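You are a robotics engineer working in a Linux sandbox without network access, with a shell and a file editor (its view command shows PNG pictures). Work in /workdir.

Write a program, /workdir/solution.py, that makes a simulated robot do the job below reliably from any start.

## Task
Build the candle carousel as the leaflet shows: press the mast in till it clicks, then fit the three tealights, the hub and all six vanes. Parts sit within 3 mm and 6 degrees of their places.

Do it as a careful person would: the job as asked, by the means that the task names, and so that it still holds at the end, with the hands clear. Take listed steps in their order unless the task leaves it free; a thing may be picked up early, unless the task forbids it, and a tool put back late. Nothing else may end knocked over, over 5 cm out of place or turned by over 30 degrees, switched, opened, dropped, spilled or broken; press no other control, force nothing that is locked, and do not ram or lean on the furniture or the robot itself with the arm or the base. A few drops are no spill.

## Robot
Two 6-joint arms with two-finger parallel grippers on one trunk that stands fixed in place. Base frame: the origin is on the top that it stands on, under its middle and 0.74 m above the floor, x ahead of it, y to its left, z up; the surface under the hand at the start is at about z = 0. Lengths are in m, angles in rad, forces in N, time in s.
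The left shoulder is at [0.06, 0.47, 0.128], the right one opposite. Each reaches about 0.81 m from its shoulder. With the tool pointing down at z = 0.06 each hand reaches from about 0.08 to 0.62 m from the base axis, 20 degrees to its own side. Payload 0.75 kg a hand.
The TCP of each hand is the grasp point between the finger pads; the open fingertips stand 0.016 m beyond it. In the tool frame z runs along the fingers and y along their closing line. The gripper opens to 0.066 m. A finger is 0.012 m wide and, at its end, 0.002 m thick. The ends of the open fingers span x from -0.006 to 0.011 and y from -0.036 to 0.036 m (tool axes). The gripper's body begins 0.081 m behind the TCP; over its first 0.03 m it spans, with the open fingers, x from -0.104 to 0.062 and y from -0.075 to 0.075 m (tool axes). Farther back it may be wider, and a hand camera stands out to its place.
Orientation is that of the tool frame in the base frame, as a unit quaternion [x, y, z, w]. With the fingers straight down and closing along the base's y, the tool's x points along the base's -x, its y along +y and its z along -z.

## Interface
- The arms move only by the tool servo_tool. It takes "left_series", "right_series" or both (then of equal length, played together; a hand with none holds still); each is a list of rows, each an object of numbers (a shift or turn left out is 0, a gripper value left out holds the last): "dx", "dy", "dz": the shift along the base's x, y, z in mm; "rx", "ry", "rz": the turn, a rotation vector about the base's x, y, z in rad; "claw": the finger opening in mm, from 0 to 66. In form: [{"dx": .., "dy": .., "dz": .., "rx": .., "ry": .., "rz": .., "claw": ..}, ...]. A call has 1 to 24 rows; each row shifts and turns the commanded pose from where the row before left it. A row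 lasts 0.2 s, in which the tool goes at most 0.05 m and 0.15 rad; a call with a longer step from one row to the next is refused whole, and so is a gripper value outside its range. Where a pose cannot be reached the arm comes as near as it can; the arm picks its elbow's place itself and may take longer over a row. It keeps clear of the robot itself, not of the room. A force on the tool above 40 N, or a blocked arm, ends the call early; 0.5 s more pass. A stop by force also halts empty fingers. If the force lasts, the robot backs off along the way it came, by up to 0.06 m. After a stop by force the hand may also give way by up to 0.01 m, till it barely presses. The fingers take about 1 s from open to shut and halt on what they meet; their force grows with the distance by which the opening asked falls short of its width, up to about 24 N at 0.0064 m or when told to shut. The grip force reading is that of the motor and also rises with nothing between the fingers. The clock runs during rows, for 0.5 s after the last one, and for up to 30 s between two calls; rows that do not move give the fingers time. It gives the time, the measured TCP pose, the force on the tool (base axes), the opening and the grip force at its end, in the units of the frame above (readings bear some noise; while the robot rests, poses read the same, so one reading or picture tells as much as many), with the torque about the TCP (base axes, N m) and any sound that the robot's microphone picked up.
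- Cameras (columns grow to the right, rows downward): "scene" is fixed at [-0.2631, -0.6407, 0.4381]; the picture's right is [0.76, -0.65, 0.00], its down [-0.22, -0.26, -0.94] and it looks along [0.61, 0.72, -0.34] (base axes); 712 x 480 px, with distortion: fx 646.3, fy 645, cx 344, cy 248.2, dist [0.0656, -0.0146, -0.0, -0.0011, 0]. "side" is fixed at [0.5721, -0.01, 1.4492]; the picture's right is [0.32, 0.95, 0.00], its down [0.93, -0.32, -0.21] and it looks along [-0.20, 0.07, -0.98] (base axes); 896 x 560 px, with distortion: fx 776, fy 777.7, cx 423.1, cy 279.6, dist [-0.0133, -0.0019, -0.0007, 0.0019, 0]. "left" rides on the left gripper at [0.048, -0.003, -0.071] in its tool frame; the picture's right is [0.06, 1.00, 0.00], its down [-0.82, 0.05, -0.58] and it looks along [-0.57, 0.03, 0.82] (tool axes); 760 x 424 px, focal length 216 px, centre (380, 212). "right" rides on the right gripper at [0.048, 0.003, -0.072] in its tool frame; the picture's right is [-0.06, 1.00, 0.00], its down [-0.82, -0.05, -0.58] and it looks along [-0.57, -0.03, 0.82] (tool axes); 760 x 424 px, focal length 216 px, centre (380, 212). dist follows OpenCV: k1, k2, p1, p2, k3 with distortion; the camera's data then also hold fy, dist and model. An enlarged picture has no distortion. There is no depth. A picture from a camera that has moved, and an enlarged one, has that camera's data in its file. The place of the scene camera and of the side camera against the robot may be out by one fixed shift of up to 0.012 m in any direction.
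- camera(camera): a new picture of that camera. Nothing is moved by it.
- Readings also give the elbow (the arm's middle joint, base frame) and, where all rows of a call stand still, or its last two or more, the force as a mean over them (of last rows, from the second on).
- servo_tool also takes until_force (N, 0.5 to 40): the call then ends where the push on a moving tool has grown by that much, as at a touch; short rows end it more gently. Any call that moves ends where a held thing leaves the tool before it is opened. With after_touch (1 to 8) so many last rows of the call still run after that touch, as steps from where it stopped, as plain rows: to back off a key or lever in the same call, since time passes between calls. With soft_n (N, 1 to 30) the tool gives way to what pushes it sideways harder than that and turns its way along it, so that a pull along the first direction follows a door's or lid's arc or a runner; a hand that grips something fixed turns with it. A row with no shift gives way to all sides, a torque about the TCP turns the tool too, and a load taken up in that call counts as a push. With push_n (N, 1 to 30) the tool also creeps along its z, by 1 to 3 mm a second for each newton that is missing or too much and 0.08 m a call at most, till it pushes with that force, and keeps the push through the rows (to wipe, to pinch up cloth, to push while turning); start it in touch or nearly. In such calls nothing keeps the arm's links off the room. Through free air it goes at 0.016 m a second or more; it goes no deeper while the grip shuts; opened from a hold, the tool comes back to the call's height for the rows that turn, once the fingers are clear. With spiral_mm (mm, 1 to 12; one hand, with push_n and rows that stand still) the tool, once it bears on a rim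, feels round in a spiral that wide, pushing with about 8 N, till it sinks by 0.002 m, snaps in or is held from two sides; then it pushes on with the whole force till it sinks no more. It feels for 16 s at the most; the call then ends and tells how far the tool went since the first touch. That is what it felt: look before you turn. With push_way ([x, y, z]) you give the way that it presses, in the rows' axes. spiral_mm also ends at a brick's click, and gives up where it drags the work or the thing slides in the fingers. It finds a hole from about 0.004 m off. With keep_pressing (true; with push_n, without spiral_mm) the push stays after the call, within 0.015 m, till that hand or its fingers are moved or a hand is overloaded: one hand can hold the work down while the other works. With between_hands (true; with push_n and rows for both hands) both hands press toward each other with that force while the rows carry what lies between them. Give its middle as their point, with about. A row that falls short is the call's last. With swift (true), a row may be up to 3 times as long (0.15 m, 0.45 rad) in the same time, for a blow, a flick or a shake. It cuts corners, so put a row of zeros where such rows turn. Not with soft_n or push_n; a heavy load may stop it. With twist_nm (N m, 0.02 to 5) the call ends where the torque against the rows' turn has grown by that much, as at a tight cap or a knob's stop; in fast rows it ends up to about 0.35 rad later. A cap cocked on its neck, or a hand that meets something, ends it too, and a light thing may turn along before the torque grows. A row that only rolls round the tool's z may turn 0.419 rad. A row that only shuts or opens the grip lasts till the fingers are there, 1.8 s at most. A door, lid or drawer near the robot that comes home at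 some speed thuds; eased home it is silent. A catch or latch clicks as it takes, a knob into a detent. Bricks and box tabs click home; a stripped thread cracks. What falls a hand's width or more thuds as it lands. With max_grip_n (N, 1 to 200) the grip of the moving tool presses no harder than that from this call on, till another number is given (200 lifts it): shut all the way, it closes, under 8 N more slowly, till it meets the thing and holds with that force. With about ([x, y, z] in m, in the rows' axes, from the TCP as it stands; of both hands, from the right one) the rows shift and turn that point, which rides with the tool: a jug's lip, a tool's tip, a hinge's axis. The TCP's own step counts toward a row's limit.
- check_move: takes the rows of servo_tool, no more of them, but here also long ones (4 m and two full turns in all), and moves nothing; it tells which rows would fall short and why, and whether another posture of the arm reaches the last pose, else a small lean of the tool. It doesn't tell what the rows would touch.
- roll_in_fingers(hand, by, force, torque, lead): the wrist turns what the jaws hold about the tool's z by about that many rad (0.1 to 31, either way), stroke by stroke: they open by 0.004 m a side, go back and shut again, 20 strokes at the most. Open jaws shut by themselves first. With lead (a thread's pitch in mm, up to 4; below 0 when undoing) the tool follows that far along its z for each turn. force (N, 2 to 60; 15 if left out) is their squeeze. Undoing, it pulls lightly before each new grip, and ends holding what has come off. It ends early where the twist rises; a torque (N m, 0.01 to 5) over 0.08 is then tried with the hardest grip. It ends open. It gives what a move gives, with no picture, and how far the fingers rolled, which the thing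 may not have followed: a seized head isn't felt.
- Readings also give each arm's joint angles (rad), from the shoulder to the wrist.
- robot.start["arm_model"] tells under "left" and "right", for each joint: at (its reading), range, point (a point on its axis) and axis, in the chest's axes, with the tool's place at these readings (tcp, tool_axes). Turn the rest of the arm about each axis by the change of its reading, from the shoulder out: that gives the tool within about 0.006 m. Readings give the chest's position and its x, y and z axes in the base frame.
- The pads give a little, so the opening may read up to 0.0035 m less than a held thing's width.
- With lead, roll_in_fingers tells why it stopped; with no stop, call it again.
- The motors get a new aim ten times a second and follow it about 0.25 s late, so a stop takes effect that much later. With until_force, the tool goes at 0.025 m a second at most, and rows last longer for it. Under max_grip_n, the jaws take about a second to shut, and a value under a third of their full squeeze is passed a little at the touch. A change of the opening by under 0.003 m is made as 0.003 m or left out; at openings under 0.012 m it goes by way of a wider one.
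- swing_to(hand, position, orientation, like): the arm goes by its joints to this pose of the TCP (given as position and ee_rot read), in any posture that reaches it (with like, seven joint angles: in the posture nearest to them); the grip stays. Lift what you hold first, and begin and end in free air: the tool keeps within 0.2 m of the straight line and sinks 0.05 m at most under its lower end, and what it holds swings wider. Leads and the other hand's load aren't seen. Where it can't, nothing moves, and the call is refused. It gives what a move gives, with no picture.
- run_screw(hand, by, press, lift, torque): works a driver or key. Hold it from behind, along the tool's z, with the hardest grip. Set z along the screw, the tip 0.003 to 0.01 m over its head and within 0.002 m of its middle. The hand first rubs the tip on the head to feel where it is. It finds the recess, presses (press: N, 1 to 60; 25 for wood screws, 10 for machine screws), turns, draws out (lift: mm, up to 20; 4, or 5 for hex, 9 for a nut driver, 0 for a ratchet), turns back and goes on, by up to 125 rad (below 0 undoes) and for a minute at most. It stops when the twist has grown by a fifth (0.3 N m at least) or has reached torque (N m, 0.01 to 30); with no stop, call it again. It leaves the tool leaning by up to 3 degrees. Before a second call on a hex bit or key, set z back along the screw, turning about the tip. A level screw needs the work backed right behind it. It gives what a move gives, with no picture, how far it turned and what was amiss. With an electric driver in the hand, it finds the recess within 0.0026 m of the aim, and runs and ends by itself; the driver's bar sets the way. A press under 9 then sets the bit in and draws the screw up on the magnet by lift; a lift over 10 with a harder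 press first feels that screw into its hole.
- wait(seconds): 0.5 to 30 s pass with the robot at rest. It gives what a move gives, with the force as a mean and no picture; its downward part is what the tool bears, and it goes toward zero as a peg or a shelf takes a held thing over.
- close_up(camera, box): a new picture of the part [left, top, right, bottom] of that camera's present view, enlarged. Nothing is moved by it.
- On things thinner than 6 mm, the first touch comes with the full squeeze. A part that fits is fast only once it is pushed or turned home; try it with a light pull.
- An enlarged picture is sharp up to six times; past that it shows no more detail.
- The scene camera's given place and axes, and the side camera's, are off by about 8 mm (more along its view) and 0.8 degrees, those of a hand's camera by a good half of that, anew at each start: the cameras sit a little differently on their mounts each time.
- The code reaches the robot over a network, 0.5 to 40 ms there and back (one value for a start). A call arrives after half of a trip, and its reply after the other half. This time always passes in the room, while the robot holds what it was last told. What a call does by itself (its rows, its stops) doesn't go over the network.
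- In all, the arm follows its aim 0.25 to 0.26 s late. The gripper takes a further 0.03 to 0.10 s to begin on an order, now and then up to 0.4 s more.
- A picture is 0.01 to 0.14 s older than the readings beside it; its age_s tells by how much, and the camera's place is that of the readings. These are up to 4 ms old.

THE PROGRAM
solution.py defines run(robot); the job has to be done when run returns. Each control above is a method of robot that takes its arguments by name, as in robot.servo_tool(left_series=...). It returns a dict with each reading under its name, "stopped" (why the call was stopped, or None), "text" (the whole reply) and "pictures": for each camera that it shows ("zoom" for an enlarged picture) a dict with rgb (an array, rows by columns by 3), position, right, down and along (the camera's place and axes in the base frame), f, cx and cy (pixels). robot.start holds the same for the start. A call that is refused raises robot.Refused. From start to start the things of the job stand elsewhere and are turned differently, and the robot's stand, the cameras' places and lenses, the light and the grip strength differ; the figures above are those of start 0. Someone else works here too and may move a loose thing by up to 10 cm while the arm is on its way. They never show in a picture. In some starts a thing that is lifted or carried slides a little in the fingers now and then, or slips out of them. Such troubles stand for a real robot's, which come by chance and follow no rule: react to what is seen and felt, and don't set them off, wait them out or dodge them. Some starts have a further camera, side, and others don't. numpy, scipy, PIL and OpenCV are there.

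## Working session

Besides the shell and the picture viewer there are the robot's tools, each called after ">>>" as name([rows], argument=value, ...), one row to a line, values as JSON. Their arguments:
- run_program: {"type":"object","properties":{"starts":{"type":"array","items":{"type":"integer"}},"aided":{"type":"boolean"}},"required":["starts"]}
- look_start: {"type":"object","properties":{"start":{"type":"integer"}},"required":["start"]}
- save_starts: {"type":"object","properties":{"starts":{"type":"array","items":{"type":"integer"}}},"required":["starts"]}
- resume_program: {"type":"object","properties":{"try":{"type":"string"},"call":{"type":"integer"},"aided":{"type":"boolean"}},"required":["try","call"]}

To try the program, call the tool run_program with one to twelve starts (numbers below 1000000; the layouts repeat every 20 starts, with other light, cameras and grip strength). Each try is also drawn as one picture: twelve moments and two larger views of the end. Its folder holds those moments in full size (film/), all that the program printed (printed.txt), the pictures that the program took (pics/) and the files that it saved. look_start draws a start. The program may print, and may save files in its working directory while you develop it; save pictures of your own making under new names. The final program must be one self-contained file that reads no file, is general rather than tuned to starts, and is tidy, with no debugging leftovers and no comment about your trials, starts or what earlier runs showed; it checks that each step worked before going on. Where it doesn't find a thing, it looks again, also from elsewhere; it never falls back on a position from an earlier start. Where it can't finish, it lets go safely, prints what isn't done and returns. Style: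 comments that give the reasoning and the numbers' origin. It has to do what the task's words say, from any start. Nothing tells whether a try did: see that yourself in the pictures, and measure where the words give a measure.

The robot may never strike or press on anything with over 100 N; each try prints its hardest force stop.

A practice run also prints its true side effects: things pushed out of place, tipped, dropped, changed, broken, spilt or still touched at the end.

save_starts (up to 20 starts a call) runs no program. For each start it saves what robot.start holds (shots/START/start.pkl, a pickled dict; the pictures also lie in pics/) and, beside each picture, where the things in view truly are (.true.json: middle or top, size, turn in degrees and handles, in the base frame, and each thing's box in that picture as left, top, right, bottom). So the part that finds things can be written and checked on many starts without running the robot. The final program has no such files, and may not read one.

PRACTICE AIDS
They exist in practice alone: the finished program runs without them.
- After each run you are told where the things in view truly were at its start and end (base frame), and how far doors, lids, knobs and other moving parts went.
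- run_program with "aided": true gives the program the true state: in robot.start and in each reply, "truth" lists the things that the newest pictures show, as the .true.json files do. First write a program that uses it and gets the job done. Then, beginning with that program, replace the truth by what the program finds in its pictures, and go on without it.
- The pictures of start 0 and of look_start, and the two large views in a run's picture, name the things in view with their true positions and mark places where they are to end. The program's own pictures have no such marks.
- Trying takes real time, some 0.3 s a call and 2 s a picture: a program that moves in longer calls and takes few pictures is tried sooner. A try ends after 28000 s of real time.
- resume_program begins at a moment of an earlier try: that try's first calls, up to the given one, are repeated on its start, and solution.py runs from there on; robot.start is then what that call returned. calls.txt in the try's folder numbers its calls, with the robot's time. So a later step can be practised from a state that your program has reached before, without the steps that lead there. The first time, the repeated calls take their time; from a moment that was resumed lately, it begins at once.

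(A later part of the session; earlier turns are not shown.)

View /workdir/v/a.png

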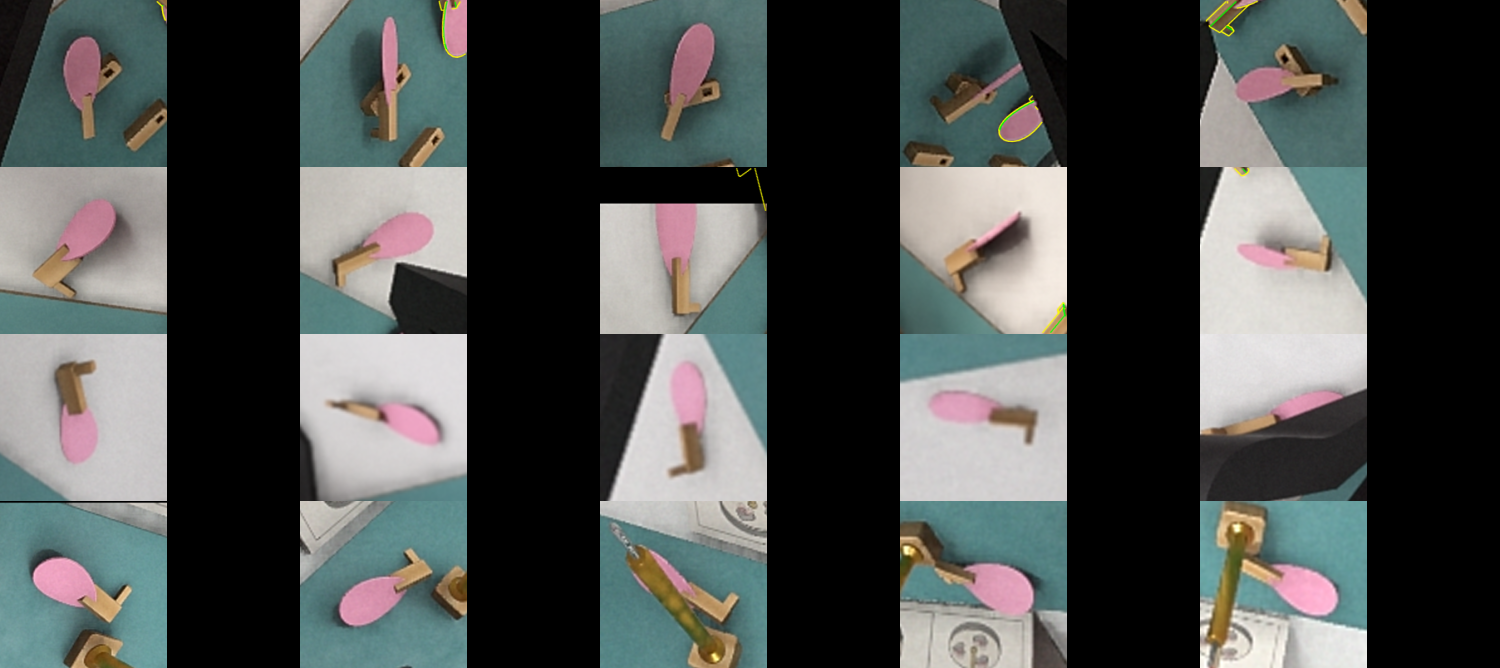

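```bash
cd /workdir; ls; wc -l src/*.py dev/*.py
```

```text
dev
pics
runs
shots
solution.py
src
start0
v
   280 src/a_geom.py
   113 src/b_models.py
   249 src/c_vision.py
   114 src/d_kinematics.py
   220 src/e_arm.py
   170 src/f_scene.py
   180 src/g_finding.py
   180 src/h_cell.py
     9 dev/build.py
    32 dev/dv.py
     9 dev/dv2.py
    72 dev/k0.py
    55 dev/k1.py
     5 dev/ld.py
    98 dev/pm.py
    15 dev/sheet.py
    44 dev/sv.py
    17 dev/t1.py
    17 dev/t10.py
    29 dev/t11.py
    42 dev/t12.py
    17 dev/t13.py
    27 dev/t14.py
    13 dev/t15.py
    27 dev/t16.py
     4 dev/t17.py
    14 dev/t18.py
    18 dev/t2.py
    15 dev/t20.py
     3 dev/t21.py
    56 dev/t22.py
    13 dev/t23.py
    21 dev/t24.py
    21 dev/t25.py
    15 dev/t26.py
    33 dev/t27.py
     6 dev/t28.py
    17 dev/t3.py
     6 dev/t30.py
     8 dev/t31.py
    13 dev/t32.py
     6 dev/t33.py
    14 dev/t4.py
    14 dev/t5.py
    23 dev/t6.py
    20 dev/t7.py
    39 dev/t8.py
    21 dev/t9.py
    10 dev/wd.py
    24 dev/x_body.py
    27 dev/x_ctrl.py
    24 dev/x_ctrl2.py
     8 dev/x_survey.py
    13 dev/xlib.py
  2540 total
```

```bash
cd /workdir; cat src/a_geom.py src/b_models.py
```

```text
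import functools
import heapq
import itertools
import math

import cv2
import numpy as np
from scipy.spatial import ConvexHull, cKDTree
from scipy.spatial.transform import Rotation

cv2.setNumThreads(1)
MM = 1e-3
DEG = math.pi / 180
X, Y, Z = np.eye(3)


# --------------------------------------------------------------------------
# Rigid motions (4x4 matrices; a_b maps coordinates of frame b into frame a)
# --------------------------------------------------------------------------

def rot(vector):
    return cv2.Rodrigues(np.asarray(vector, float))[0]


def rot_vector(R):
    axis = np.array([R[2, 1] - R[1, 2], R[0, 2] - R[2, 0], R[1, 0] - R[0, 1]]) / 2
    sine, cosine = np.linalg.norm(axis), (np.trace(R) - 1) / 2
    if cosine < -0.999:
        return cv2.Rodrigues(np.ascontiguousarray(R))[0].ravel()
    return axis * (math.atan2(sine, cosine) / sine) if sine > 1e-9 else axis


def frame(R=None, p=(0, 0, 0)):
    M = np.eye(4)
    if R is not None:
        M[:3, :3] = R
    M[:3, 3] = p
    return M


def shift(x=0.0, y=0.0, z=0.0):
    return frame(None, (x, y, z))


def turn(axis, angle):
    return frame(rot(np.asarray(axis) * angle))


def inverse(M):
    return frame(M[:3, :3].T, -M[:3, :3].T @ M[:3, 3])


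def apply(M, points):
    return np.asarray(points) @ M[:3, :3].T + M[:3, 3]


def unit(v):
    return v / np.maximum(np.linalg.norm(v, axis=-1, keepdims=True), 1e-12)


def difference(A, B):
    """Shift and rotation vector, both in world axes, that take pose A to pose B."""
    return np.r_[B[:3, 3] - A[:3, 3], rot_vector(B[:3, :3] @ A[:3, :3].T)]


def moved(M, step):
    """The inverse of difference(): M shifted, and turned about its own origin."""
    return frame(rot(step[3:]) @ M[:3, :3], M[:3, 3] + step[:3])


def apart(A, B):
    d = difference(A, B)
    return np.linalg.norm(d[:3]), np.linalg.norm(d[3:])


def swing(a, b):
    """The smallest rotation that takes direction a to direction b."""
    axis = np.cross(a, b)
    if np.linalg.norm(axis) < 1e-9 and np.dot(a, b) < 0:
        return rot(math.pi * unit(np.cross(a, [0.36, 0.48, 0.8])))
    return rot(unit(axis) * math.atan2(np.linalg.norm(axis), np.dot(a, b)))


def tilt(M):
    return math.acos(np.clip(M[2, 2], -1, 1))


def yaw(M):
    return math.atan2(M[1, 0], M[0, 0])


def level(M):
    return frame(swing(M[:3, 2], Z) @ M[:3, :3], M[:3, 3])


def orthonormal(M):
    u, _, vt = np.linalg.svd(M[:3, :3])
    return frame(u @ vt, M[:3, 3])


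def stack_dot(a, b):
    return np.einsum("...i,...i->...", a, b)


# --------------------------------------------------------------------------
# Shapes: unions of convex solids. One model serves to fit pictures, to work
# out what hides what, and to check clearances.
# --------------------------------------------------------------------------

class Solid:
    """The convex hull of some points (in mm), with its face planes and edges; see-through without a colour."""

    def __init__(self, points, colour=None, outline=True):
        points = np.asarray(points, float) * MM
        hull = ConvexHull(points)
        self.colour = colour
        self.corners = points[hull.vertices]
        _, first = np.unique(np.round(hull.equations * [1, 1, 1, 100], 4) + 0.0, axis=0, return_index=True)
        self.normals, self.offsets = hull.equations[first, :3], hull.equations[first, 3]
        self.centre = (self.corners.min(0) + self.corners.max(0)) / 2
        self.radius = np.linalg.norm(self.corners - self.centre, axis=1).max()
        self.triangles = points[hull.simplices]
        self.triangle_normals = hull.equations[:, :3]
        self.edges = []
        for face, others in enumerate(hull.neighbors if outline else ()):
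            for k, other in enumerate(others):
                n1, n2 = hull.equations[face, :3], hull.equations[other, :3]
                if other > face and n1 @ n2 < 0.9995:
                    a, b = points[np.delete(hull.simplices[face], k)]
                    # Only folds sharper than 60 degrees show reliably as a step in shade.
                    self.edges.append((a, b, n1, n2, n1 @ n2 < 0.5, colour, None))


def ring(radius, sides=32):
    angles = np.arange(sides) * 2 * math.pi / sides
    return radius * np.c_[np.cos(angles), np.sin(angles)]


def rectangle(x0, x1, y0, y1):
    return np.array([[x0, y0], [x1, y0], [x1, y1], [x0, y1]], float)


def rounded(x0, x1, y0, y1, radius):
    arc = ring(radius, 12)[:4]
    centres = rectangle(x0 + radius, x1 - radius, y0 + radius, y1 - radius)
    return np.vstack([turned(arc, (k + 2) * math.pi / 2) + centre for k, centre in enumerate(centres)])


def at_height(outline, z):
    return np.c_[outline, np.full(len(outline), float(z))]


def prism(outline, z0, z1):
    return np.vstack([at_height(outline, z0), at_height(outline, z1)])


def chamfered(outline, z0, z1, chamfer):
    """A prism from z0 to z1 whose edges at z1 are broken."""
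    return np.vstack([prism(outline, z0, z1 - math.copysign(chamfer, z1 - z0)), at_height(grown(outline, -chamfer), z1)])


def box(x0, x1, y0, y1, z0, z1):
    return prism(rectangle(x0, x1, y0, y1), z0, z1)


def lathe(profile, sides=32):
    return np.vstack([at_height(ring(r, sides), z) for r, z in profile])


def turned(outline, angle):
    c, s = math.cos(angle), math.sin(angle)
    return np.asarray(outline) @ np.array([[c, s], [-s, c]])


def grown(outline, by):
    """A counter-clockwise outline with every side moved outward."""
    along = unit(np.roll(outline, -1, 0) - outline)
    out = np.c_[along[:, 1], -along[:, 0]]
    before = np.roll(out, 1, 0)
    return outline + by * (out + before) / np.maximum(1 + stack_dot(out, before), 0.3)[:, None]


def hole_edges(outline, top, chamfer, colour):
    """The edges of a chamfered hole in a level face (mm).

    The chamfer is lit like the face, so what shows is its lower edge, or its
    upper edge where the chamfer itself is turned away from the camera.
    """
    lower = at_height(outline, top - chamfer) * MM
    upper = at_height(grown(outline, chamfer), top) * MM
    edges = []
    for i in range(len(outline)):
        j = (i + 1) % len(outline)
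        inward = np.cross(Z, unit(lower[j] - lower[i]))
        slope = unit(inward + Z)
        edges.append((lower[i], lower[j], slope, inward, True, colour, top * MM))
        edges.append((upper[i], upper[j], Z, slope, False, colour, top * MM))
    return edges


def rim_edges(outline, z, colour):
    """The rim of a level face, for things whose sides don't show reliably (mm)."""
    rim = at_height(outline, z) * MM
    return [(a, b, Z, unit(0.01 * np.cross(unit(b - a), Z) - Z), False, colour, None)
            for a, b in zip(np.roll(rim, 1, 0), rim)]


class Shape:
    """A rigid thing, with points strewn along its edges and over its skin."""

    def __init__(self, solids, spacing, edges=()):
        self.solids = solids
        self.opaque = [s for s in solids if s.colour]
        self.corners = np.vstack([s.corners for s in solids])
        self.centre = (self.corners.min(0) + self.corners.max(0)) / 2
        self.radius = np.linalg.norm(self.corners - self.centre, axis=1).max()
        rows = []
        for a, b, n1, n2, fold, colour, face_z in [e for s in self.opaque for e in s.edges] + list(edges):
            count = max(1, round(np.linalg.norm(b - a) / (spacing * MM)))
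            along, out = unit(b - a), unit(n1 + n2)
            for t in (np.arange(count) + 0.5) / count:
                p = a + t * (b - a)
                probe = p + 0.3 * MM * out if face_z is None else np.r_[p[:2], face_z + 0.2 * MM]
                rows.append(np.r_[p, along, n1, n2, probe, fold, colour, face_z is not None])
        rows = np.array(rows).reshape(-1, 18)
        rows = rows[self.distance(rows[:, 12:15], self.opaque) > 0]
        self.points, self.along, self.normal1, self.normal2, self.probes = (rows[:, i:i + 3] for i in range(0, 15, 3))
        self.fold, self.colour, self.in_hole = rows[:, 15] > 0, rows[:, 16].astype(int), rows[:, 17] > 0

    def distance(self, points, solids=None):
        """Signed distance of points from the shape; near corners it errs on the short side."""
        return np.min([(points @ s.normals.T + s.offsets).max(-1) for s in solids or self.solids], axis=0)

    @functools.cache
    def skin(self, spacing, visible=False):
        """Points about `spacing` mm apart all over the surface, with their normals and colours."""
        rng = np.random.default_rng(0)
        rows = []
        solids = self.opaque if visible else self.solids
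        for s in solids:
            a, b, c = s.triangles.transpose(1, 0, 2)
            area = np.linalg.norm(np.cross(b - a, c - a), axis=1) / 2
            pick = rng.choice(len(area), int(8 * area.sum() / (spacing * MM) ** 2) + 8, p=area / area.sum())
            points = np.einsum("nk,nkj->nj", rng.dirichlet((1, 1, 1), len(pick)), s.triangles[pick])
            rows.append(np.c_[points, s.triangle_normals[pick], np.full(len(pick), s.colour or 0)])
        rows = np.vstack(rows)
        rows = rows[self.distance(rows[:, :3] + 0.1 * MM * rows[:, 3:6], solids) > 0]
        cells = np.c_[np.floor(rows[:, :3] / (spacing * MM)), np.round(rows[:, 3:6] * 0.8)]
        rows = rows[np.unique(cells, axis=0, return_index=True)[1]]
        return rows[:, :3], rows[:, 3:6], rows[:, 6].astype(int)

    @functools.cache
    def outposts(self):
        """Some thirty points that span the shape."""
        points = np.vstack([self.corners, self.skin(4)[0]])
        chosen = [np.argmax(np.linalg.norm(points - self.centre, axis=1))]
        nearest = np.inf
        for _ in range(29):
            nearest = np.minimum(nearest, np.linalg.norm(points - points[chosen[-1]], axis=1))
            chosen.append(np.argmax(nearest))
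        return points[chosen]

    def hides(self, eye, points):
        """Which points are hidden from the eye (both in this shape's frame)."""
        hidden = np.zeros(len(points), bool)
        rays = points - eye
        square = np.maximum(stack_dot(rays, rays), 1e-12)
        for s in self.opaque:
            to_centre = s.centre - eye
            t = np.clip(rays @ to_centre / square, 0, 1)
            miss = t * t * square - 2 * t * (rays @ to_centre) + to_centre @ to_centre
            near = np.flatnonzero((miss < s.radius ** 2) & ~hidden)
            if len(near):
                slope = rays[near] @ s.normals.T
                slope[np.abs(slope) < 1e-12] = 1e-12
                t = -(s.normals @ eye + s.offsets) / slope
                enter = np.where(slope < 0, t, 0).max(1)
                leave = np.where(slope > 0, t, 1).min(1)
                hidden[near] = np.maximum(enter, 0) < np.minimum(leave, 1)
        return hidden
# --------------------------------------------------------------------------
# The kit and the gripper. Sizes are in mm and were measured in close-ups.
# The world frame lies on the table under the middle of the work board.
# --------------------------------------------------------------------------

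TEAL, PINK, WOOD, BRASS, RED, WHITE, BLACK, GREY = range(1, 9)
BOARD_HALF, BOARD_TOP = np.array([0.16, 0.4]), 0.009
TABLE_HALF = np.array([0.375, 0.65])    # walls stand right behind its far edge and its left end
HOLDERS = [(x, y) for x in (-90, -15, 60) for y in (-135, -260)]
HOLDER_TOP = 26
STAND = (70, 150)
BASE_RADIUS, BASE_HEIGHT = 82.1, 20
POCKET_DEPTH = 8
HUB_TOP, SLOT_RADIUS = 14.8, 20.55
PEG_LENGTH, SHANK_HEIGHT, SHANK_WIDTH = 14, 13.4, 8.9
HALF_POCKET = np.array([(20.3, 0), (17.5, 4), (13.1, 9.1), (8.7, 13.9), (3.7, 18.5), (-1.5, 21.6), (-7, 23.1),
                        (-12.7, 22.4), (-17.4, 19.1), (-19.6, 14), (-18.9, 9.1), (-15.8, 5), (-13.5, 0)])
POCKET = np.vstack([HALF_POCKET, HALF_POCKET[-2:0:-1] * [1, -1]])
# In the base's frame; the hearts point outward.
POCKETS = [turn(Z, k * 120 * DEG + math.pi) @ shift(0.05, 0, (BASE_HEIGHT - POCKET_DEPTH) * MM) for k in range(3)]
# In the hub's frame; a vane's frame has its origin where the peg meets the shank, x toward the petal.
SLOTS = [turn(Z, k * 60 * DEG) @ shift(SLOT_RADIUS * MM, 0, HUB_TOP * MM) for k in range(6)]
# The petal's frame in the vane's: x along its midrib, z normal to it.
PETAL = shift(0.0207, 0, 0.011) @ turn(X, 31.5 * DEG)


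def board_shape():
    outline = rectangle(-160, 160, -400, 400)
    return Shape([Solid(prism(outline, 0, 9), TEAL, False)], 5, rim_edges(outline, 9, TEAL))


def blocks_shape():
    """The six vane holders and the mast's stand, which are glued to the board."""
    solids = [Solid(chamfered(rounded(-7, 7, -37, 11, 3) + at, 9, HOLDER_TOP, 0.8), WOOD) for at in HOLDERS]
    solids.append(Solid(chamfered(rounded(-16, 16, -16, 16, 3) + STAND, 9, 27, 0.8), WOOD))
    holes = [e for at in HOLDERS for e in hole_edges(rectangle(-2.8, 2.8, -3.8, 3.8) + at, HOLDER_TOP, 1.2, WOOD)]
    return Shape(solids, 1.5, holes)


def base_shape():
    holes = hole_edges(ring(5.2, 20), BASE_HEIGHT, 1.2, WHITE)
    for pocket in POCKETS:
        holes += hole_edges(turned(POCKET + [50, 0], yaw(pocket)), BASE_HEIGHT, 1.15, WHITE)
    return Shape([Solid(prism(ring(BASE_RADIUS, 48), 0, BASE_HEIGHT), WHITE)], 2, holes)


def mast_shape():
    return Shape([Solid(lathe([(4, 0), (5, 1), (5, 14.5)], 24), BRASS),
                  Solid(lathe([(11, 14), (11, 16.8), (6.3, 21.6)], 24), BRASS),
                  Solid(lathe([(6.25, 15), (6.25, 128), (4.2, 130)], 24), BRASS),
                  Solid(lathe([(2, 129), (2, 147), (0.3, 150)], 12), GREY)], 1.5)


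def hub_shape():
    slot = rectangle(SLOT_RADIUS - 3.7, SLOT_RADIUS + 3.7, -2.75, 2.75)
    holes = [e for k in range(6) for e in hole_edges(turned(slot, k * 60 * DEG), HUB_TOP, 1.25, WOOD)]
    return Shape([Solid(chamfered(ring(28.1, 48), 0, HUB_TOP, 1), WOOD),
                  Solid(lathe([(7.5, 5), (7.5, 30.5), (4.9, 33.7), (3.7, 34)], 24), WOOD)], 1, holes)


def vane_shape():
    t = np.arange(28) * 2 * math.pi / 28
    petal = np.c_[33 * (1 - np.cos(t)), 16.43 * np.sin(t) * (1 - 0.3 * np.cos(t))]
    return Shape([Solid(box(-4.45, 35.5, -SHANK_WIDTH / 2, SHANK_WIDTH / 2, 0, SHANK_HEIGHT), WOOD),
                  Solid(chamfered(rectangle(-3.5, 3.5, -2.5, 2.5), 1, -PEG_LENGTH, 1), WOOD),
                  Solid(apply(PETAL, prism(petal, -0.85, 0.85) * MM) / MM, PINK)], 1)


def tealight_shape():
    """Red wax in a clear cup; only the top of the wax shows crisply."""
    cup, wax = grown(POCKET, -1.5), grown(POCKET, -2.5)
    halves = (slice(0, 13), list(range(12, 24)) + [0])
    return Shape([Solid(prism(cup[half], 0, 18), None, False) for half in halves]
                 + [Solid(prism(wax[half], 1, 15), RED, False) for half in halves]
                 + [Solid(prism(ring(0.8, 6), 15, 24), None, False)], 1, rim_edges(wax, 15, RED))


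TIP = np.array([0.00355, 0, 0.0157])    # between the ends of the fingers, in the tool frame
WIDE_OPEN = 0.066


def finger_section(z):
    """A finger tapers to 10 x 1.6 mm; its inner face leans by 6 degrees, so that the tips meet first."""
    back = TIP[2] / MM - z
    return at_height(rectangle(-1.4 - 0.377 * back, 8.5 + 0.199 * back, 0.108 * back, 1.6 + 0.448 * back), z)


@functools.cache
def fingers_shape(opening_mm):
    solids = []
    for side in (1, -1):
        def placed(points):
            return (points + [0, opening_mm / 2, 0]) * [1, side, 1]
        end = Solid(placed(np.vstack([finger_section(15.7), finger_section(-26)])), BLACK)
        end.edges = [e[:4] + (False,) + e[5:] for e in end.edges if max(e[0][2], e[1][2]) > 0]
        shoulder = np.vstack([finger_section(-26), at_height(rectangle(-24, 21.5, 6, 25.5), -42)])
        heel = np.vstack([shoulder[4:], box(-27.5, 30, 7.3, 29, -63, -51)])
        solids += [end] + [Solid(placed(p), BLACK, False) for p in (shoulder, heel, box(-20, 22, 8.4, 29, -82, -62))]
    return Shape(solids, 1.5)


def gripper_shape():
    """Rail, motor, wrist, hand camera with its stalk, and the housing opposite to it."""
    boxes = [(-40, 32, -75, 75, -108, -80), (-42, 34, -24, 24, -146, -108), (-40, 40, -40, 40, -230, -146),
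             (39, 63, -11, 11, -100, -73), (30, 42, -4, 4, -92, -82),
             (-105, -56, -24, 24, -138, -84), (-60, -38, -16, 16, -134, -106)]
    return Shape([Solid(box(*b), BLACK, False) for b in boxes], 1)


BOARD, BLOCKS, BASE, MAST, HUB, VANE, TEALIGHT, GRIPPER = (
    board_shape(), blocks_shape(), base_shape(), mast_shape(), hub_shape(), vane_shape(), tealight_shape(),
    gripper_shape())
SHAPES = {"mast": MAST, "tealight": TEALIGHT, "hub": HUB, "vane": VANE}
```

```bash
cd /workdir; cat src/c_vision.py src/g_finding.py
```

```text
# --------------------------------------------------------------------------
# Pictures: colours, and fitting shapes to the edges that a picture shows
# --------------------------------------------------------------------------

def ramp(value, low, high):
    return np.clip((value - low) / (high - low), 0, 1)


def chroma(rgb):
    """log(R/G) and log(B/G), which hardly change with brightness; +8 tames the grain in shadows."""
    logs = np.log(rgb + np.float32(8))
    return logs[..., 0] - logs[..., 1], logs[..., 2] - logs[..., 1]


def likeness(colour, rgb, cast):
    """How much pixels look like a material, from 0 to 1.

    In chroma() the board lies at (-0.33, 0), petals near (0.42, 0.15), wood
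    near (0.27, -0.38), brass near (0.23, -0.9) and wax near (1.2, 0.27).
    """
    a, b = chroma(rgb)
    a, b = a - cast[0], b - cast[1]
    bright = np.maximum(np.maximum(rgb[..., 0], rgb[..., 1]), rgb[..., 2])
    if colour == TEAL:
        return ramp(-a, 0.10, 0.20) * ramp(-np.abs(b), -0.3, -0.2) * ramp(bright, 20, 35)
    if colour == PINK:
        return ramp(a, 0.05, 0.16) * ramp(b - 0.12 * a, 0.0, 0.045) * ramp(-a, -0.9, -0.7) * ramp(bright, 25, 45)
    if colour == WOOD:
        return ramp(-b, 0.13, 0.24) * ramp(a, -0.03, 0.08) * ramp(bright, 25, 45)
    if colour == BRASS:
        return ramp(-b, 0.4, 0.6)
    if colour == RED:
        return ramp(a, 0.55, 0.85) * ramp(b, -0.2, -0.05)
    grey = ramp(-np.hypot(a, b), -0.24, -0.14)
    if colour == BLACK:
        return ramp(-np.hypot(a, b), -0.35, -0.22) * ramp(-bright, -105, -75) * ramp(a, -0.2, -0.1)
    return grey * ramp(bright, 50, 90) if colour == WHITE else grey


def colour_cast(rgb):
    """The camera's colour cast, from how the board departs from its usual colour."""
    pixels = rgb[::3, ::3].reshape(-1, 3).astype(np.float32)
    a, b = chroma(pixels)
    teal = (a < -0.17) & (np.abs(b) < 0.25) & (pixels[:, 1] > 60)
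    return (np.median(a[teal]) + 0.33, np.median(b[teal])) if teal.sum() > 300 else None


class Thing:
    def __init__(self, name, shape, pose):
        self.name, self.shape, self.pose = name, shape, pose
        self.information = prior(2 * MM, 2 * DEG)


class View:
    """A picture, with the pose of its camera (x right, y down, z along the view)."""

    def __init__(self, picture, pose, cast):
        self.rgb = np.ascontiguousarray(picture["rgb"], np.uint8)
        self.f, self.middle = float(picture["f"]), np.array([picture["cx"], picture["cy"]], float) - 0.5
        self.size = np.array(self.rgb.shape[1::-1])
        self.pose, self.cast = pose, cast
        self.blockers = []      # the robot's own parts, where they stood when this was taken
        self.masks = {}
        self._smooth = None

    @property
    def smooth(self):
        if self._smooth is None:
            self._smooth = cv2.GaussianBlur(self.rgb, (0, 0), 0.6)
        return self._smooth

    def project(self, points):
        local = (np.asarray(points) - self.pose[:3, 3]) @ self.pose[:3, :3]
        depth = local[..., 2]
        return self.f * local[..., :2] / np.maximum(depth, 1e-4)[..., None] + self.middle, depth

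    def inside(self, pixels, depth, margin=2):
        return (depth > 0.01) & np.all((pixels > margin) & (pixels < self.size - 1 - margin), axis=-1)

    def rays(self, pixels):
        flat = (np.asarray(pixels, float) - self.middle) / self.f
        return unit(np.concatenate([flat, np.ones(flat.shape[:-1] + (1,))], -1) @ self.pose[:3, :3].T)

    def on_plane(self, pixels, z):
        rays = self.rays(pixels)
        return self.pose[:3, 3] + rays * ((z - self.pose[2, 3]) / np.minimum(rays[..., 2], -1e-3))[..., None]

    def mask(self, colour):
        if colour not in self.masks:
            like = likeness(colour, self.smooth.astype(np.float32), self.cast)
            self.masks[colour] = (like * 255).astype(np.uint8)
        return self.masks[colour]

    def sample(self, pixels):
        grid = np.asarray(pixels, np.float32)
        return cv2.remap(self.smooth, grid[..., 0], grid[..., 1], cv2.INTER_LINEAR,
                         borderMode=cv2.BORDER_REPLICATE).astype(np.float32)

    def unhidden(self, points, things):
        """Which world points no thing hides."""
        eye = self.pose[:3, 3]
        seen = np.ones(len(points), bool)
        if not len(points):
            return seen
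        # Stop a little short, or what a thing rests on would hide the edges that touch it.
        points = points + 1.5 * MM * unit(eye - points)
        rays = points - eye
        square = stack_dot(rays, rays)
        for thing in list(things) + self.blockers:
            centre = apply(thing.pose, thing.shape.centre) - eye
            t = np.clip(rays @ centre / square, 0, 1)
            near = seen & (t * t * square - 2 * t * (rays @ centre) + centre @ centre < thing.shape.radius ** 2)
            if near.any():
                back = inverse(thing.pose)
                seen[near] = ~thing.shape.hides(apply(back, eye), apply(back, points[near]))
        return seen

    def forget(self):
        """Free the memory that can be worked out again."""
        self.masks, self._smooth = {}, None


def visible_edges(view, thing, others, limit=450):
    """Edge points of a thing that should show: world points, pixels, outward picture normals, ..."""
    shape, R = thing.shape, thing.pose[:3, :3]
    to_eye = unit(apply(inverse(thing.pose), view.pose[:3, 3]) - shape.points)
    face1, face2 = stack_dot(to_eye, shape.normal1), stack_dot(to_eye, shape.normal2)
    outline = face1 * face2 < 0
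    # A fold counts only where both faces show some width.
    index = np.flatnonzero(outline | (shape.fold & (np.minimum(face1, face2) > 0.2)))
    points = apply(thing.pose, shape.points[index])
    pixels, depth = view.project(points)
    keep = view.inside(pixels, depth)
    keep[keep] = view.unhidden(apply(thing.pose, shape.probes[index[keep]]), [thing] + list(others))
    keep = np.flatnonzero(keep)
    if len(keep) > limit:
        keep = keep[np.linspace(0, len(keep) - 1, limit).astype(int)]
    index, points, pixels, depth = index[keep], points[keep], pixels[keep], depth[keep]
    along = view.project(points + 0.1 * MM * shape.along[index] @ R.T)[0] - pixels
    normals = unit(np.c_[along[:, 1], -along[:, 0]])
    out = view.project(points + 0.1 * MM * (shape.normal1[index] + shape.normal2[index]) @ R.T)[0] - pixels
    normals *= np.where(stack_dot(normals, out) < 0, -1, 1)[:, None]
    return points, pixels, normals, depth, index, outline[index]


def match_edges(view, thing, others, reach):
    """Look across every visible model edge, up to `reach` (m), for the real one."""
    points, pixels, normals, depth, index, outline = visible_edges(view, thing, others)
    if len(points) < 3:
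        return None
    shape = thing.shape
    span = np.clip(reach * view.f / depth, 2.0, 60.0)
    steps = np.arange(-int(span.max()) - 4, int(span.max()) + 5)
    across = pixels[:, None] + steps[None, :, None] * normals[:, None]
    sideways = np.c_[-normals[:, 1], normals[:, 0]][:, None]
    rgb = (view.sample(across - sideways) + view.sample(across) + view.sample(across + sideways)) / 3
    step = np.linalg.norm(rgb[:, 2:] - rgb[:, :-2], axis=2) / 2
    like = np.empty(rgb.shape[:2], np.float32)
    colours = shape.colour[index]
    for colour in np.unique(colours):
        like[colours == colour] = likeness(colour, rgb[colours == colour], view.cast)
    # Columns from here on stand for steps[3:-3].
    before, here, after = step[:, 1:-3], step[:, 2:-2], step[:, 3:-1]
    inner, outer = (like[:, :-6] + like[:, 1:-5]) / 2, (like[:, 5:-1] + like[:, 6:]) / 2
    brightness = rgb.sum(2)
    darker = brightness[:, 5:-1] < brightness[:, 1:-5]
    plausible = np.where(outline[:, None], (0.04 + inner) * (1.25 - outer), 0.3 * inner * outer)
    plausible = np.where(shape.in_hole[index, None], inner * darker, plausible)
    # The fingers' own outline is no edge of anything behind them.
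    if BLACK not in colours:
        black = likeness(BLACK, rgb, view.cast) * ramp(-brightness, -170, -120)
        plausible *= np.where(shape.in_hole[index, None], 1, 1 - 0.9 * black[:, 6:])
    strength = here / (here + 5) * plausible * (here >= before) * (here > after) * (here > 1.5)
    offsets = steps[3:-3]
    nearness = np.exp(-(offsets / span[:, None]) ** 2) * (np.abs(offsets) <= span[:, None])
    rows, best = np.arange(len(points)), np.argmax(strength * nearness, axis=1)
    b, h, a = before[rows, best], here[rows, best], after[rows, best]
    offset = offsets[best] + np.clip((a - b) / (2 * np.maximum(2 * h - a - b, 1e-3)), -0.5, 0.5)
    weight = np.clip(strength[rows, best] * 1.5, 0, 1) * (nearness[rows, best] > 0)
    return dict(view=view, thing=thing, local=shape.points[index], normals=normals, weight=weight, span=span,
                goal=stack_dot(normals, pixels) + offset, outline=outline, colours=colours, depth=depth)


def edge_rows(match, pivot):
    """Misfit (px) of matched edges, and its change with a small motion of the thing about a pivot."""
    view, normals = match["view"], match["normals"]
    points = apply(match["thing"].pose, match["local"])
    pixels, depth = view.project(points)
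    flat = (pixels - view.middle) / view.f
    slope = np.c_[normals, -stack_dot(normals, flat)] @ view.pose[:3, :3].T * (view.f / depth)[:, None]
    return match["goal"] - stack_dot(normals, pixels), np.c_[slope, np.cross(points - pivot, slope)]


class Fit:
    """The outcome of a fit: the share of the outline found, how many of its points should show, the certainty."""

    def __init__(self, share=0.0, count=0, information=None, matches=()):
        self.share, self.count, self.matches = share, count, matches
        self.agreement = np.mean(np.concatenate([m["good"] * m["weight"] for m in matches])) if matches else 0.0
        self.information = np.zeros((6, 6)) if information is None else information

    def doubt(self):
        """Standard deviation of the place (m) and the turn (rad), in their worst directions."""
        spread = np.linalg.inv(self.information + np.diag([1e2] * 3 + [1.0] * 3))
        return tuple(math.sqrt(np.linalg.eigvalsh(spread[s, s])[-1]) for s in (slice(0, 3), slice(3, 6)))


def prior(place, angle):
    """Information matrix of a belief with these standard deviations (one number, or one per axis)."""
    return np.diag(1 / np.r_[np.broadcast_to(place, 3), np.broadcast_to(angle, 3)] ** 2)


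def fit_edges(pairs, movers, scene, reaches, belief, expected=None):
    """Move `movers` (things, or views) as one body till the (view, thing) pairs agree.

    `reaches` are the search widths (mm) of the rounds. `belief` is the
    information that the first mover has the `expected` pose (or its present one).
    """
    lead = movers[0]
    expected = lead.pose.copy() if expected is None else expected
    sign = -1 if isinstance(lead, View) else 1
    matches, information = [], np.zeros((6, 6))
    for reach in reaches:
        matches = [match_edges(view, thing, [t for t in scene if t is not thing], reach * MM) for view, thing in pairs]
        matches = [m for m in matches if m]
        if not matches:
            return Fit()
        for narrowing in (1.0, 0.7, 0.5):
            information, pull = np.zeros((6, 6)), np.zeros(6)
            for m in matches:
                misfit, jacobian = edge_rows(m, lead.pose[:3, 3])
                width = np.maximum(m["span"] * narrowing, 1.3)
                # An edge is good to about a third of a pixel and 0.15 mm of model, and
                # neighbouring points err alike, so that about six of them count as one.
                variance = 6 * (0.35 ** 2 + (0.15 * MM * m["view"].f / m["depth"]) ** 2)
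                weight = m["weight"] * np.clip(1 - (misfit / width) ** 2, 0, 1) ** 2 / variance
                information += jacobian.T @ (jacobian * weight[:, None])
                pull += sign * jacobian.T @ (weight * misfit)
            step = np.linalg.solve(information + belief, pull + belief @ difference(lead.pose, expected))
            pivot = lead.pose[:3, 3]
            motion = frame(rot(step[3:]), pivot + step[:3]) @ shift(*-pivot)
            for mover in movers:
                mover.pose = motion @ mover.pose
    found = count = 0
    for m in matches:
        tolerance = np.maximum(1.0, 0.45 * MM * m["view"].f / m["depth"])
        m["good"] = (np.abs(edge_rows(m, lead.pose[:3, 3])[0]) < tolerance) & (m["weight"] > 0.1)
        found, count = found + m["good"][m["outline"]].sum(), count + m["outline"].sum()
    return Fit(found / max(count, 1), count, information, matches)
# --------------------------------------------------------------------------
# Finding loose parts, however they lie
# --------------------------------------------------------------------------

def silhouettes(view, things, margin):
    """A mask of where some things show in a view, grown by `margin` pixels."""
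    mask = np.zeros(view.size[::-1], np.uint8)
    for thing in things:
        for solid in thing.shape.opaque:
            pixels, depth = view.project(apply(thing.pose, solid.corners))
            if depth.min() > 0.003:
                outline = cv2.convexHull(np.clip(pixels, -2e4, 2e4).round().astype(np.int32))
                cv2.fillConvexPoly(mask, outline, 1)
    return cv2.dilate(mask, np.ones((2 * margin + 1,) * 2, np.uint8)).astype(np.float32)


class Votes:
    """For each small cube over the table: how much it looks pink, wooden or red from all sides.

    A view votes +1 where it sees the colour and -1 where it sees the bare
    board or table through the cube, so only the parts themselves stay positive.
    """

    CELL = 0.0025
    CHANNEL = {PINK: 0, WOOD: 1, BRASS: 1, GREY: 1, RED: 2}

    def __init__(self, views, scene, known, low=(-0.42, -0.58), high=(0.2, 0.58)):
        self.origin = np.r_[low, -2 * self.CELL]
        nx, ny, nz = self.size = np.ceil((np.r_[high, 0.065] - self.origin) / self.CELL).astype(int)
        self.cubes = np.zeros((nz, ny, nx, 4), np.float32)
        for view in views:
            self.add(view, scene, known)
        self.cubes /= self.cubes[..., 3:] + 0.3     # a cube that few views show stays near 0
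        # The fourth channel now takes the distance from what a part can rest on.
        points = np.stack(np.meshgrid(np.arange(nx), np.arange(ny), [0]), -1)[:, :, 0] * self.CELL + self.origin
        blocks = [(np.abs(points[..., :2] - s.centre[:2]) - np.ptp(s.corners, axis=0)[:2] / 2).max(-1)
                  for s in BLOCKS.solids]
        holes = [(np.abs(points[..., :2] - np.array(at) * MM)).max(-1) for at in HOLDERS + [STAND]]
        blocks = np.maximum(np.min(blocks, axis=0), 6 * MM - np.min(holes, axis=0))
        for layer in self.cubes:
            layer[..., 3] = np.minimum(scene.floor_gap(points), np.maximum(blocks, points[..., 2] - HOLDER_TOP * MM))
            points[..., 2] += self.CELL

    def add(self, view, scene, known):
        rays = view.rays(np.stack(np.meshgrid(*map(np.arange, view.size)), -1))
        # Near, steep views count most. Level ones not at all, which also drops what lies behind the camera.
        weight = np.minimum(0.25 * np.maximum(-rays[..., 2], 0) / view.pose[2, 3], 1) ** 2 * (rays[..., 2] < -0.3)
        weight *= 1 - silhouettes(view, view.blockers, 2)
        unexplained = 1 - silhouettes(view, [scene.blocks] + known, 1)
        bare = np.maximum(view.mask(TEAL), view.mask(WHITE)) * (1 - silhouettes(view, [scene.base], 1))
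        votes = [view.mask(colour) * unexplained - bare for colour in (PINK, WOOD, RED)]
        votes[0] += view.mask(PINK) * (1 - unexplained) * (1 - silhouettes(view, known, 1))
        votes = (np.dstack(votes + [np.full_like(bare, 255)]) * weight[..., None] / 255).astype(np.float32)
        lens = np.array([[view.f, 0, view.middle[0]], [0, view.f, view.middle[1]], [0, 0, 1]])
        to_pixels = lens @ inverse(view.pose)[:3] @ frame(self.CELL * np.eye(3), self.origin)
        for k, layer in enumerate(self.cubes):
            plane = np.c_[to_pixels[:, :2], to_pixels[:, 2:] @ [k, 1]]
            layer += cv2.warpPerspective(votes, plane, layer.shape[1::-1], flags=cv2.INTER_LINEAR | cv2.WARP_INVERSE_MAP)
        view.forget()

    def at(self, points):
        index = np.clip(np.rint((points - self.origin) / self.CELL).astype(int), 0, self.size - 1)
        return self.cubes[index[..., 2], index[..., 1], index[..., 0]]

    def score(self, shape, poses):
        """Mean vote over a shape's skin, less what it sinks into its support or floats above it."""
        points, _, colours = shape.skin(6, True)
        channels = np.array([self.CHANNEL[c] for c in colours])
        shares = 1 / (np.bincount(channels)[channels] * len(set(channels)))
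        cubes = self.at(points @ np.swapaxes(poses[:, :3, :3], 1, 2) + poses[:, None, :3, 3])
        gap = cubes[..., 3].min(1)
        score = cubes[:, np.arange(len(points)), channels] @ shares - 0.04 * np.maximum(np.abs(gap) / MM - 2.5, 0)
        # Tealights and the hub look much alike any way up, and they stand unless they have fallen.
        return score - 0.2 * (shape in (TEALIGHT, HUB)) * np.minimum(1 - poses[:, 2, 2], 0.5)

    def peaks(self, colour, count):
        """The middles of the strongest patches of a colour."""
        positive = np.maximum(self.cubes[..., self.CHANNEL[colour]] - 0.15, 0) * (self.cubes[..., 3] > 0)
        plan, found = cv2.GaussianBlur(positive.sum(0), (0, 0), 3), []
        for _ in range(count):
            y, x = np.unravel_index(np.argmax(plan), plan.shape)
            if plan[y, x] < 0.05:
                break
            column = positive[:, max(y - 3, 0):y + 4, max(x - 3, 0):x + 4].sum((1, 2)) + 1e-6
            found.append(np.array([x, y, column @ np.arange(len(column)) / column.sum()]) * self.CELL + self.origin)
            cv2.circle(plan, (int(x), int(y)), 11, 0, -1)
        return found

    def erase(self, thing):
        """Take back the votes that a found thing accounts for."""
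        corners = (apply(thing.pose, thing.shape.corners) - self.origin) / self.CELL
        low, high = np.maximum(corners.min(0) - 3, 0).astype(int), np.minimum(corners.max(0) + 4, self.size).astype(int)
        index = np.stack(np.meshgrid(*map(np.arange, low, high)), -1).reshape(-1, 3)
        x, y, z = index[thing.shape.distance(apply(inverse(thing.pose), index * self.CELL + self.origin)) < 3 * MM].T
        self.cubes[z, y, x, :3] = np.minimum(self.cubes[z, y, x, :3], 0)

    def poses(self, shape, middle, peak):
        """The best few, distinct poses of a shape whose coloured `middle` is near a peak."""
        rng = np.random.default_rng(0)
        count = 3000
        # Half the guesses lie any way at all, the others about level.
        any_way = np.arange(count)[:, None] % 2
        lean = rng.normal(size=(count, 3)) * [0.15, 0.15, 0] + any_way * rng.uniform(-math.pi, math.pi, (count, 3)) * X
        spin = rng.uniform(-math.pi, math.pi, (2, count))
        R = about(2, spin[0]) @ Rotation.from_rotvec(lean).as_matrix() @ about(2, spin[1] * (shape is not VANE))
        places = peak + rng.normal(size=(count, 3)) * 4 * MM

        def scored(R, places):
            poses = np.tile(np.eye(4), (len(R), 1, 1))
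            poses[:, :3, :3], poses[:, :3, 3] = R, places - R @ middle
            return poses, self.score(shape, poses)

        best = np.argsort(-scored(R, places)[1])[:40]
        for size, families in zip(np.geomspace(1, 0.15, 10), (40, 40, 30, 30, 20, 20, 14, 14, 14, 14)):
            best = np.repeat(best[:families], 24)
            steps = rng.normal(size=(len(best), 6)) * size * (np.arange(len(best)) % 24 > 0)[:, None]
            R = Rotation.from_rotvec(0.13 * steps[:, 3:]).as_matrix() @ R[best]
            places = places[best] + 2.5 * MM * steps[:, :3]
            poses, scores = scored(R, places)
            best = scores.reshape(-1, 24).argmax(1) + 24 * np.arange(families)
            best = best[np.argsort(-scores[best])]
        distinct = []
        for k in best[scores[best] > scores[best[0]] - 0.12]:
            if all(pose_change(shape, poses[k], other)[1] > 15 * DEG for other in distinct):
                distinct.append(poses[k])
        return distinct[:4], scores[best[0]]


def pose_change(shape, a, b):
    """How far a shape's middle moves, and how far it turns, leaving out turns that make no difference."""
    distance = np.linalg.norm(apply(a, shape.centre) - apply(b, shape.centre))
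    if shape in (HUB, MAST):
        return distance, math.acos(np.clip(a[:3, 2] @ b[:3, 2], -1, 1))
    return distance, apart(a, b)[1]


def best_views(views, thing, others, count):
    """The views that show most of a thing."""
    points = apply(thing.pose, thing.shape.outposts())

    def worth(view):
        pixels, depth = view.project(points)
        seen = view.inside(pixels, depth)
        return view.unhidden(points[seen], others).sum() * view.f / np.linalg.norm(points[0] - view.pose[:3, 3])

    worths = np.array([worth(view) for view in views])
    return [views[k] for k in np.argsort(-worths)[:count] if worths[k] > 0.25 * worths.max()]


def find_parts(views, scene, wanted, known, **region):
    """Things of the wanted {name: count} that the views show, beside the known ones."""
    votes, found = Votes(views, scene, known, **region), []
    for name, colour, middle in (("tealight", RED, [0, 0, 0.01]), ("vane", PINK, apply(PETAL, [0.035, 0, 0])),
                                 ("hub", WOOD, [0, 0, 0.012]), ("mast", WOOD, [0, 0, 0.06])):
        shape, middle = SHAPES[name], np.array(middle)
        count = wanted.get(name, 0)
        guesses = [(*votes.poses(shape, middle, peak), peak) for peak in votes.peaks(colour, 2 * count + 2 * bool(count))]
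        for poses, score, peak in sorted(guesses, key=lambda guess: -guess[1]):
            if count and votes.score(shape, poses[0][None])[0] < score - 0.05:
                poses, score = votes.poses(shape, middle, peak)
            if not count or score < 0.15:
                continue
            if shape is HUB:    # the votes can't tell where its slots are
                poses = [poses[0] @ turn(Z, k * 15 * DEG) for k in range(4)]
            elif shape is TEALIGHT:     # nor surely which of its three bulges is the point
                poses += [poses[0] @ turn(Z, k * 120 * DEG) for k in (1, 2)]
            others, ranked = scene.fixed + known + found, []
            for pose in poses:
                thing = Thing(name, shape, pose)
                pairs = [(view, thing) for view in best_views(views, thing, others, 5)]
                fit = fit_edges(pairs, [thing], others, (4, 3, 2, 1.5), prior(3 * MM, 0.15))
                ranked.append((fit.agreement + votes.score(shape, thing.pose[None])[0], fit, thing))
            total, fit, thing = max(ranked, key=lambda entry: entry[0])
            log(name, "votes %.2f" % score, "share %.2f" % fit.share, np.array([r[0] for r in ranked]), thing.pose[:3, 3] / MM)
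            if fit.share > 0.45:
                thing.information = fit.information
                found.append(thing)
                votes.erase(thing)
                count -= 1
    return found
```

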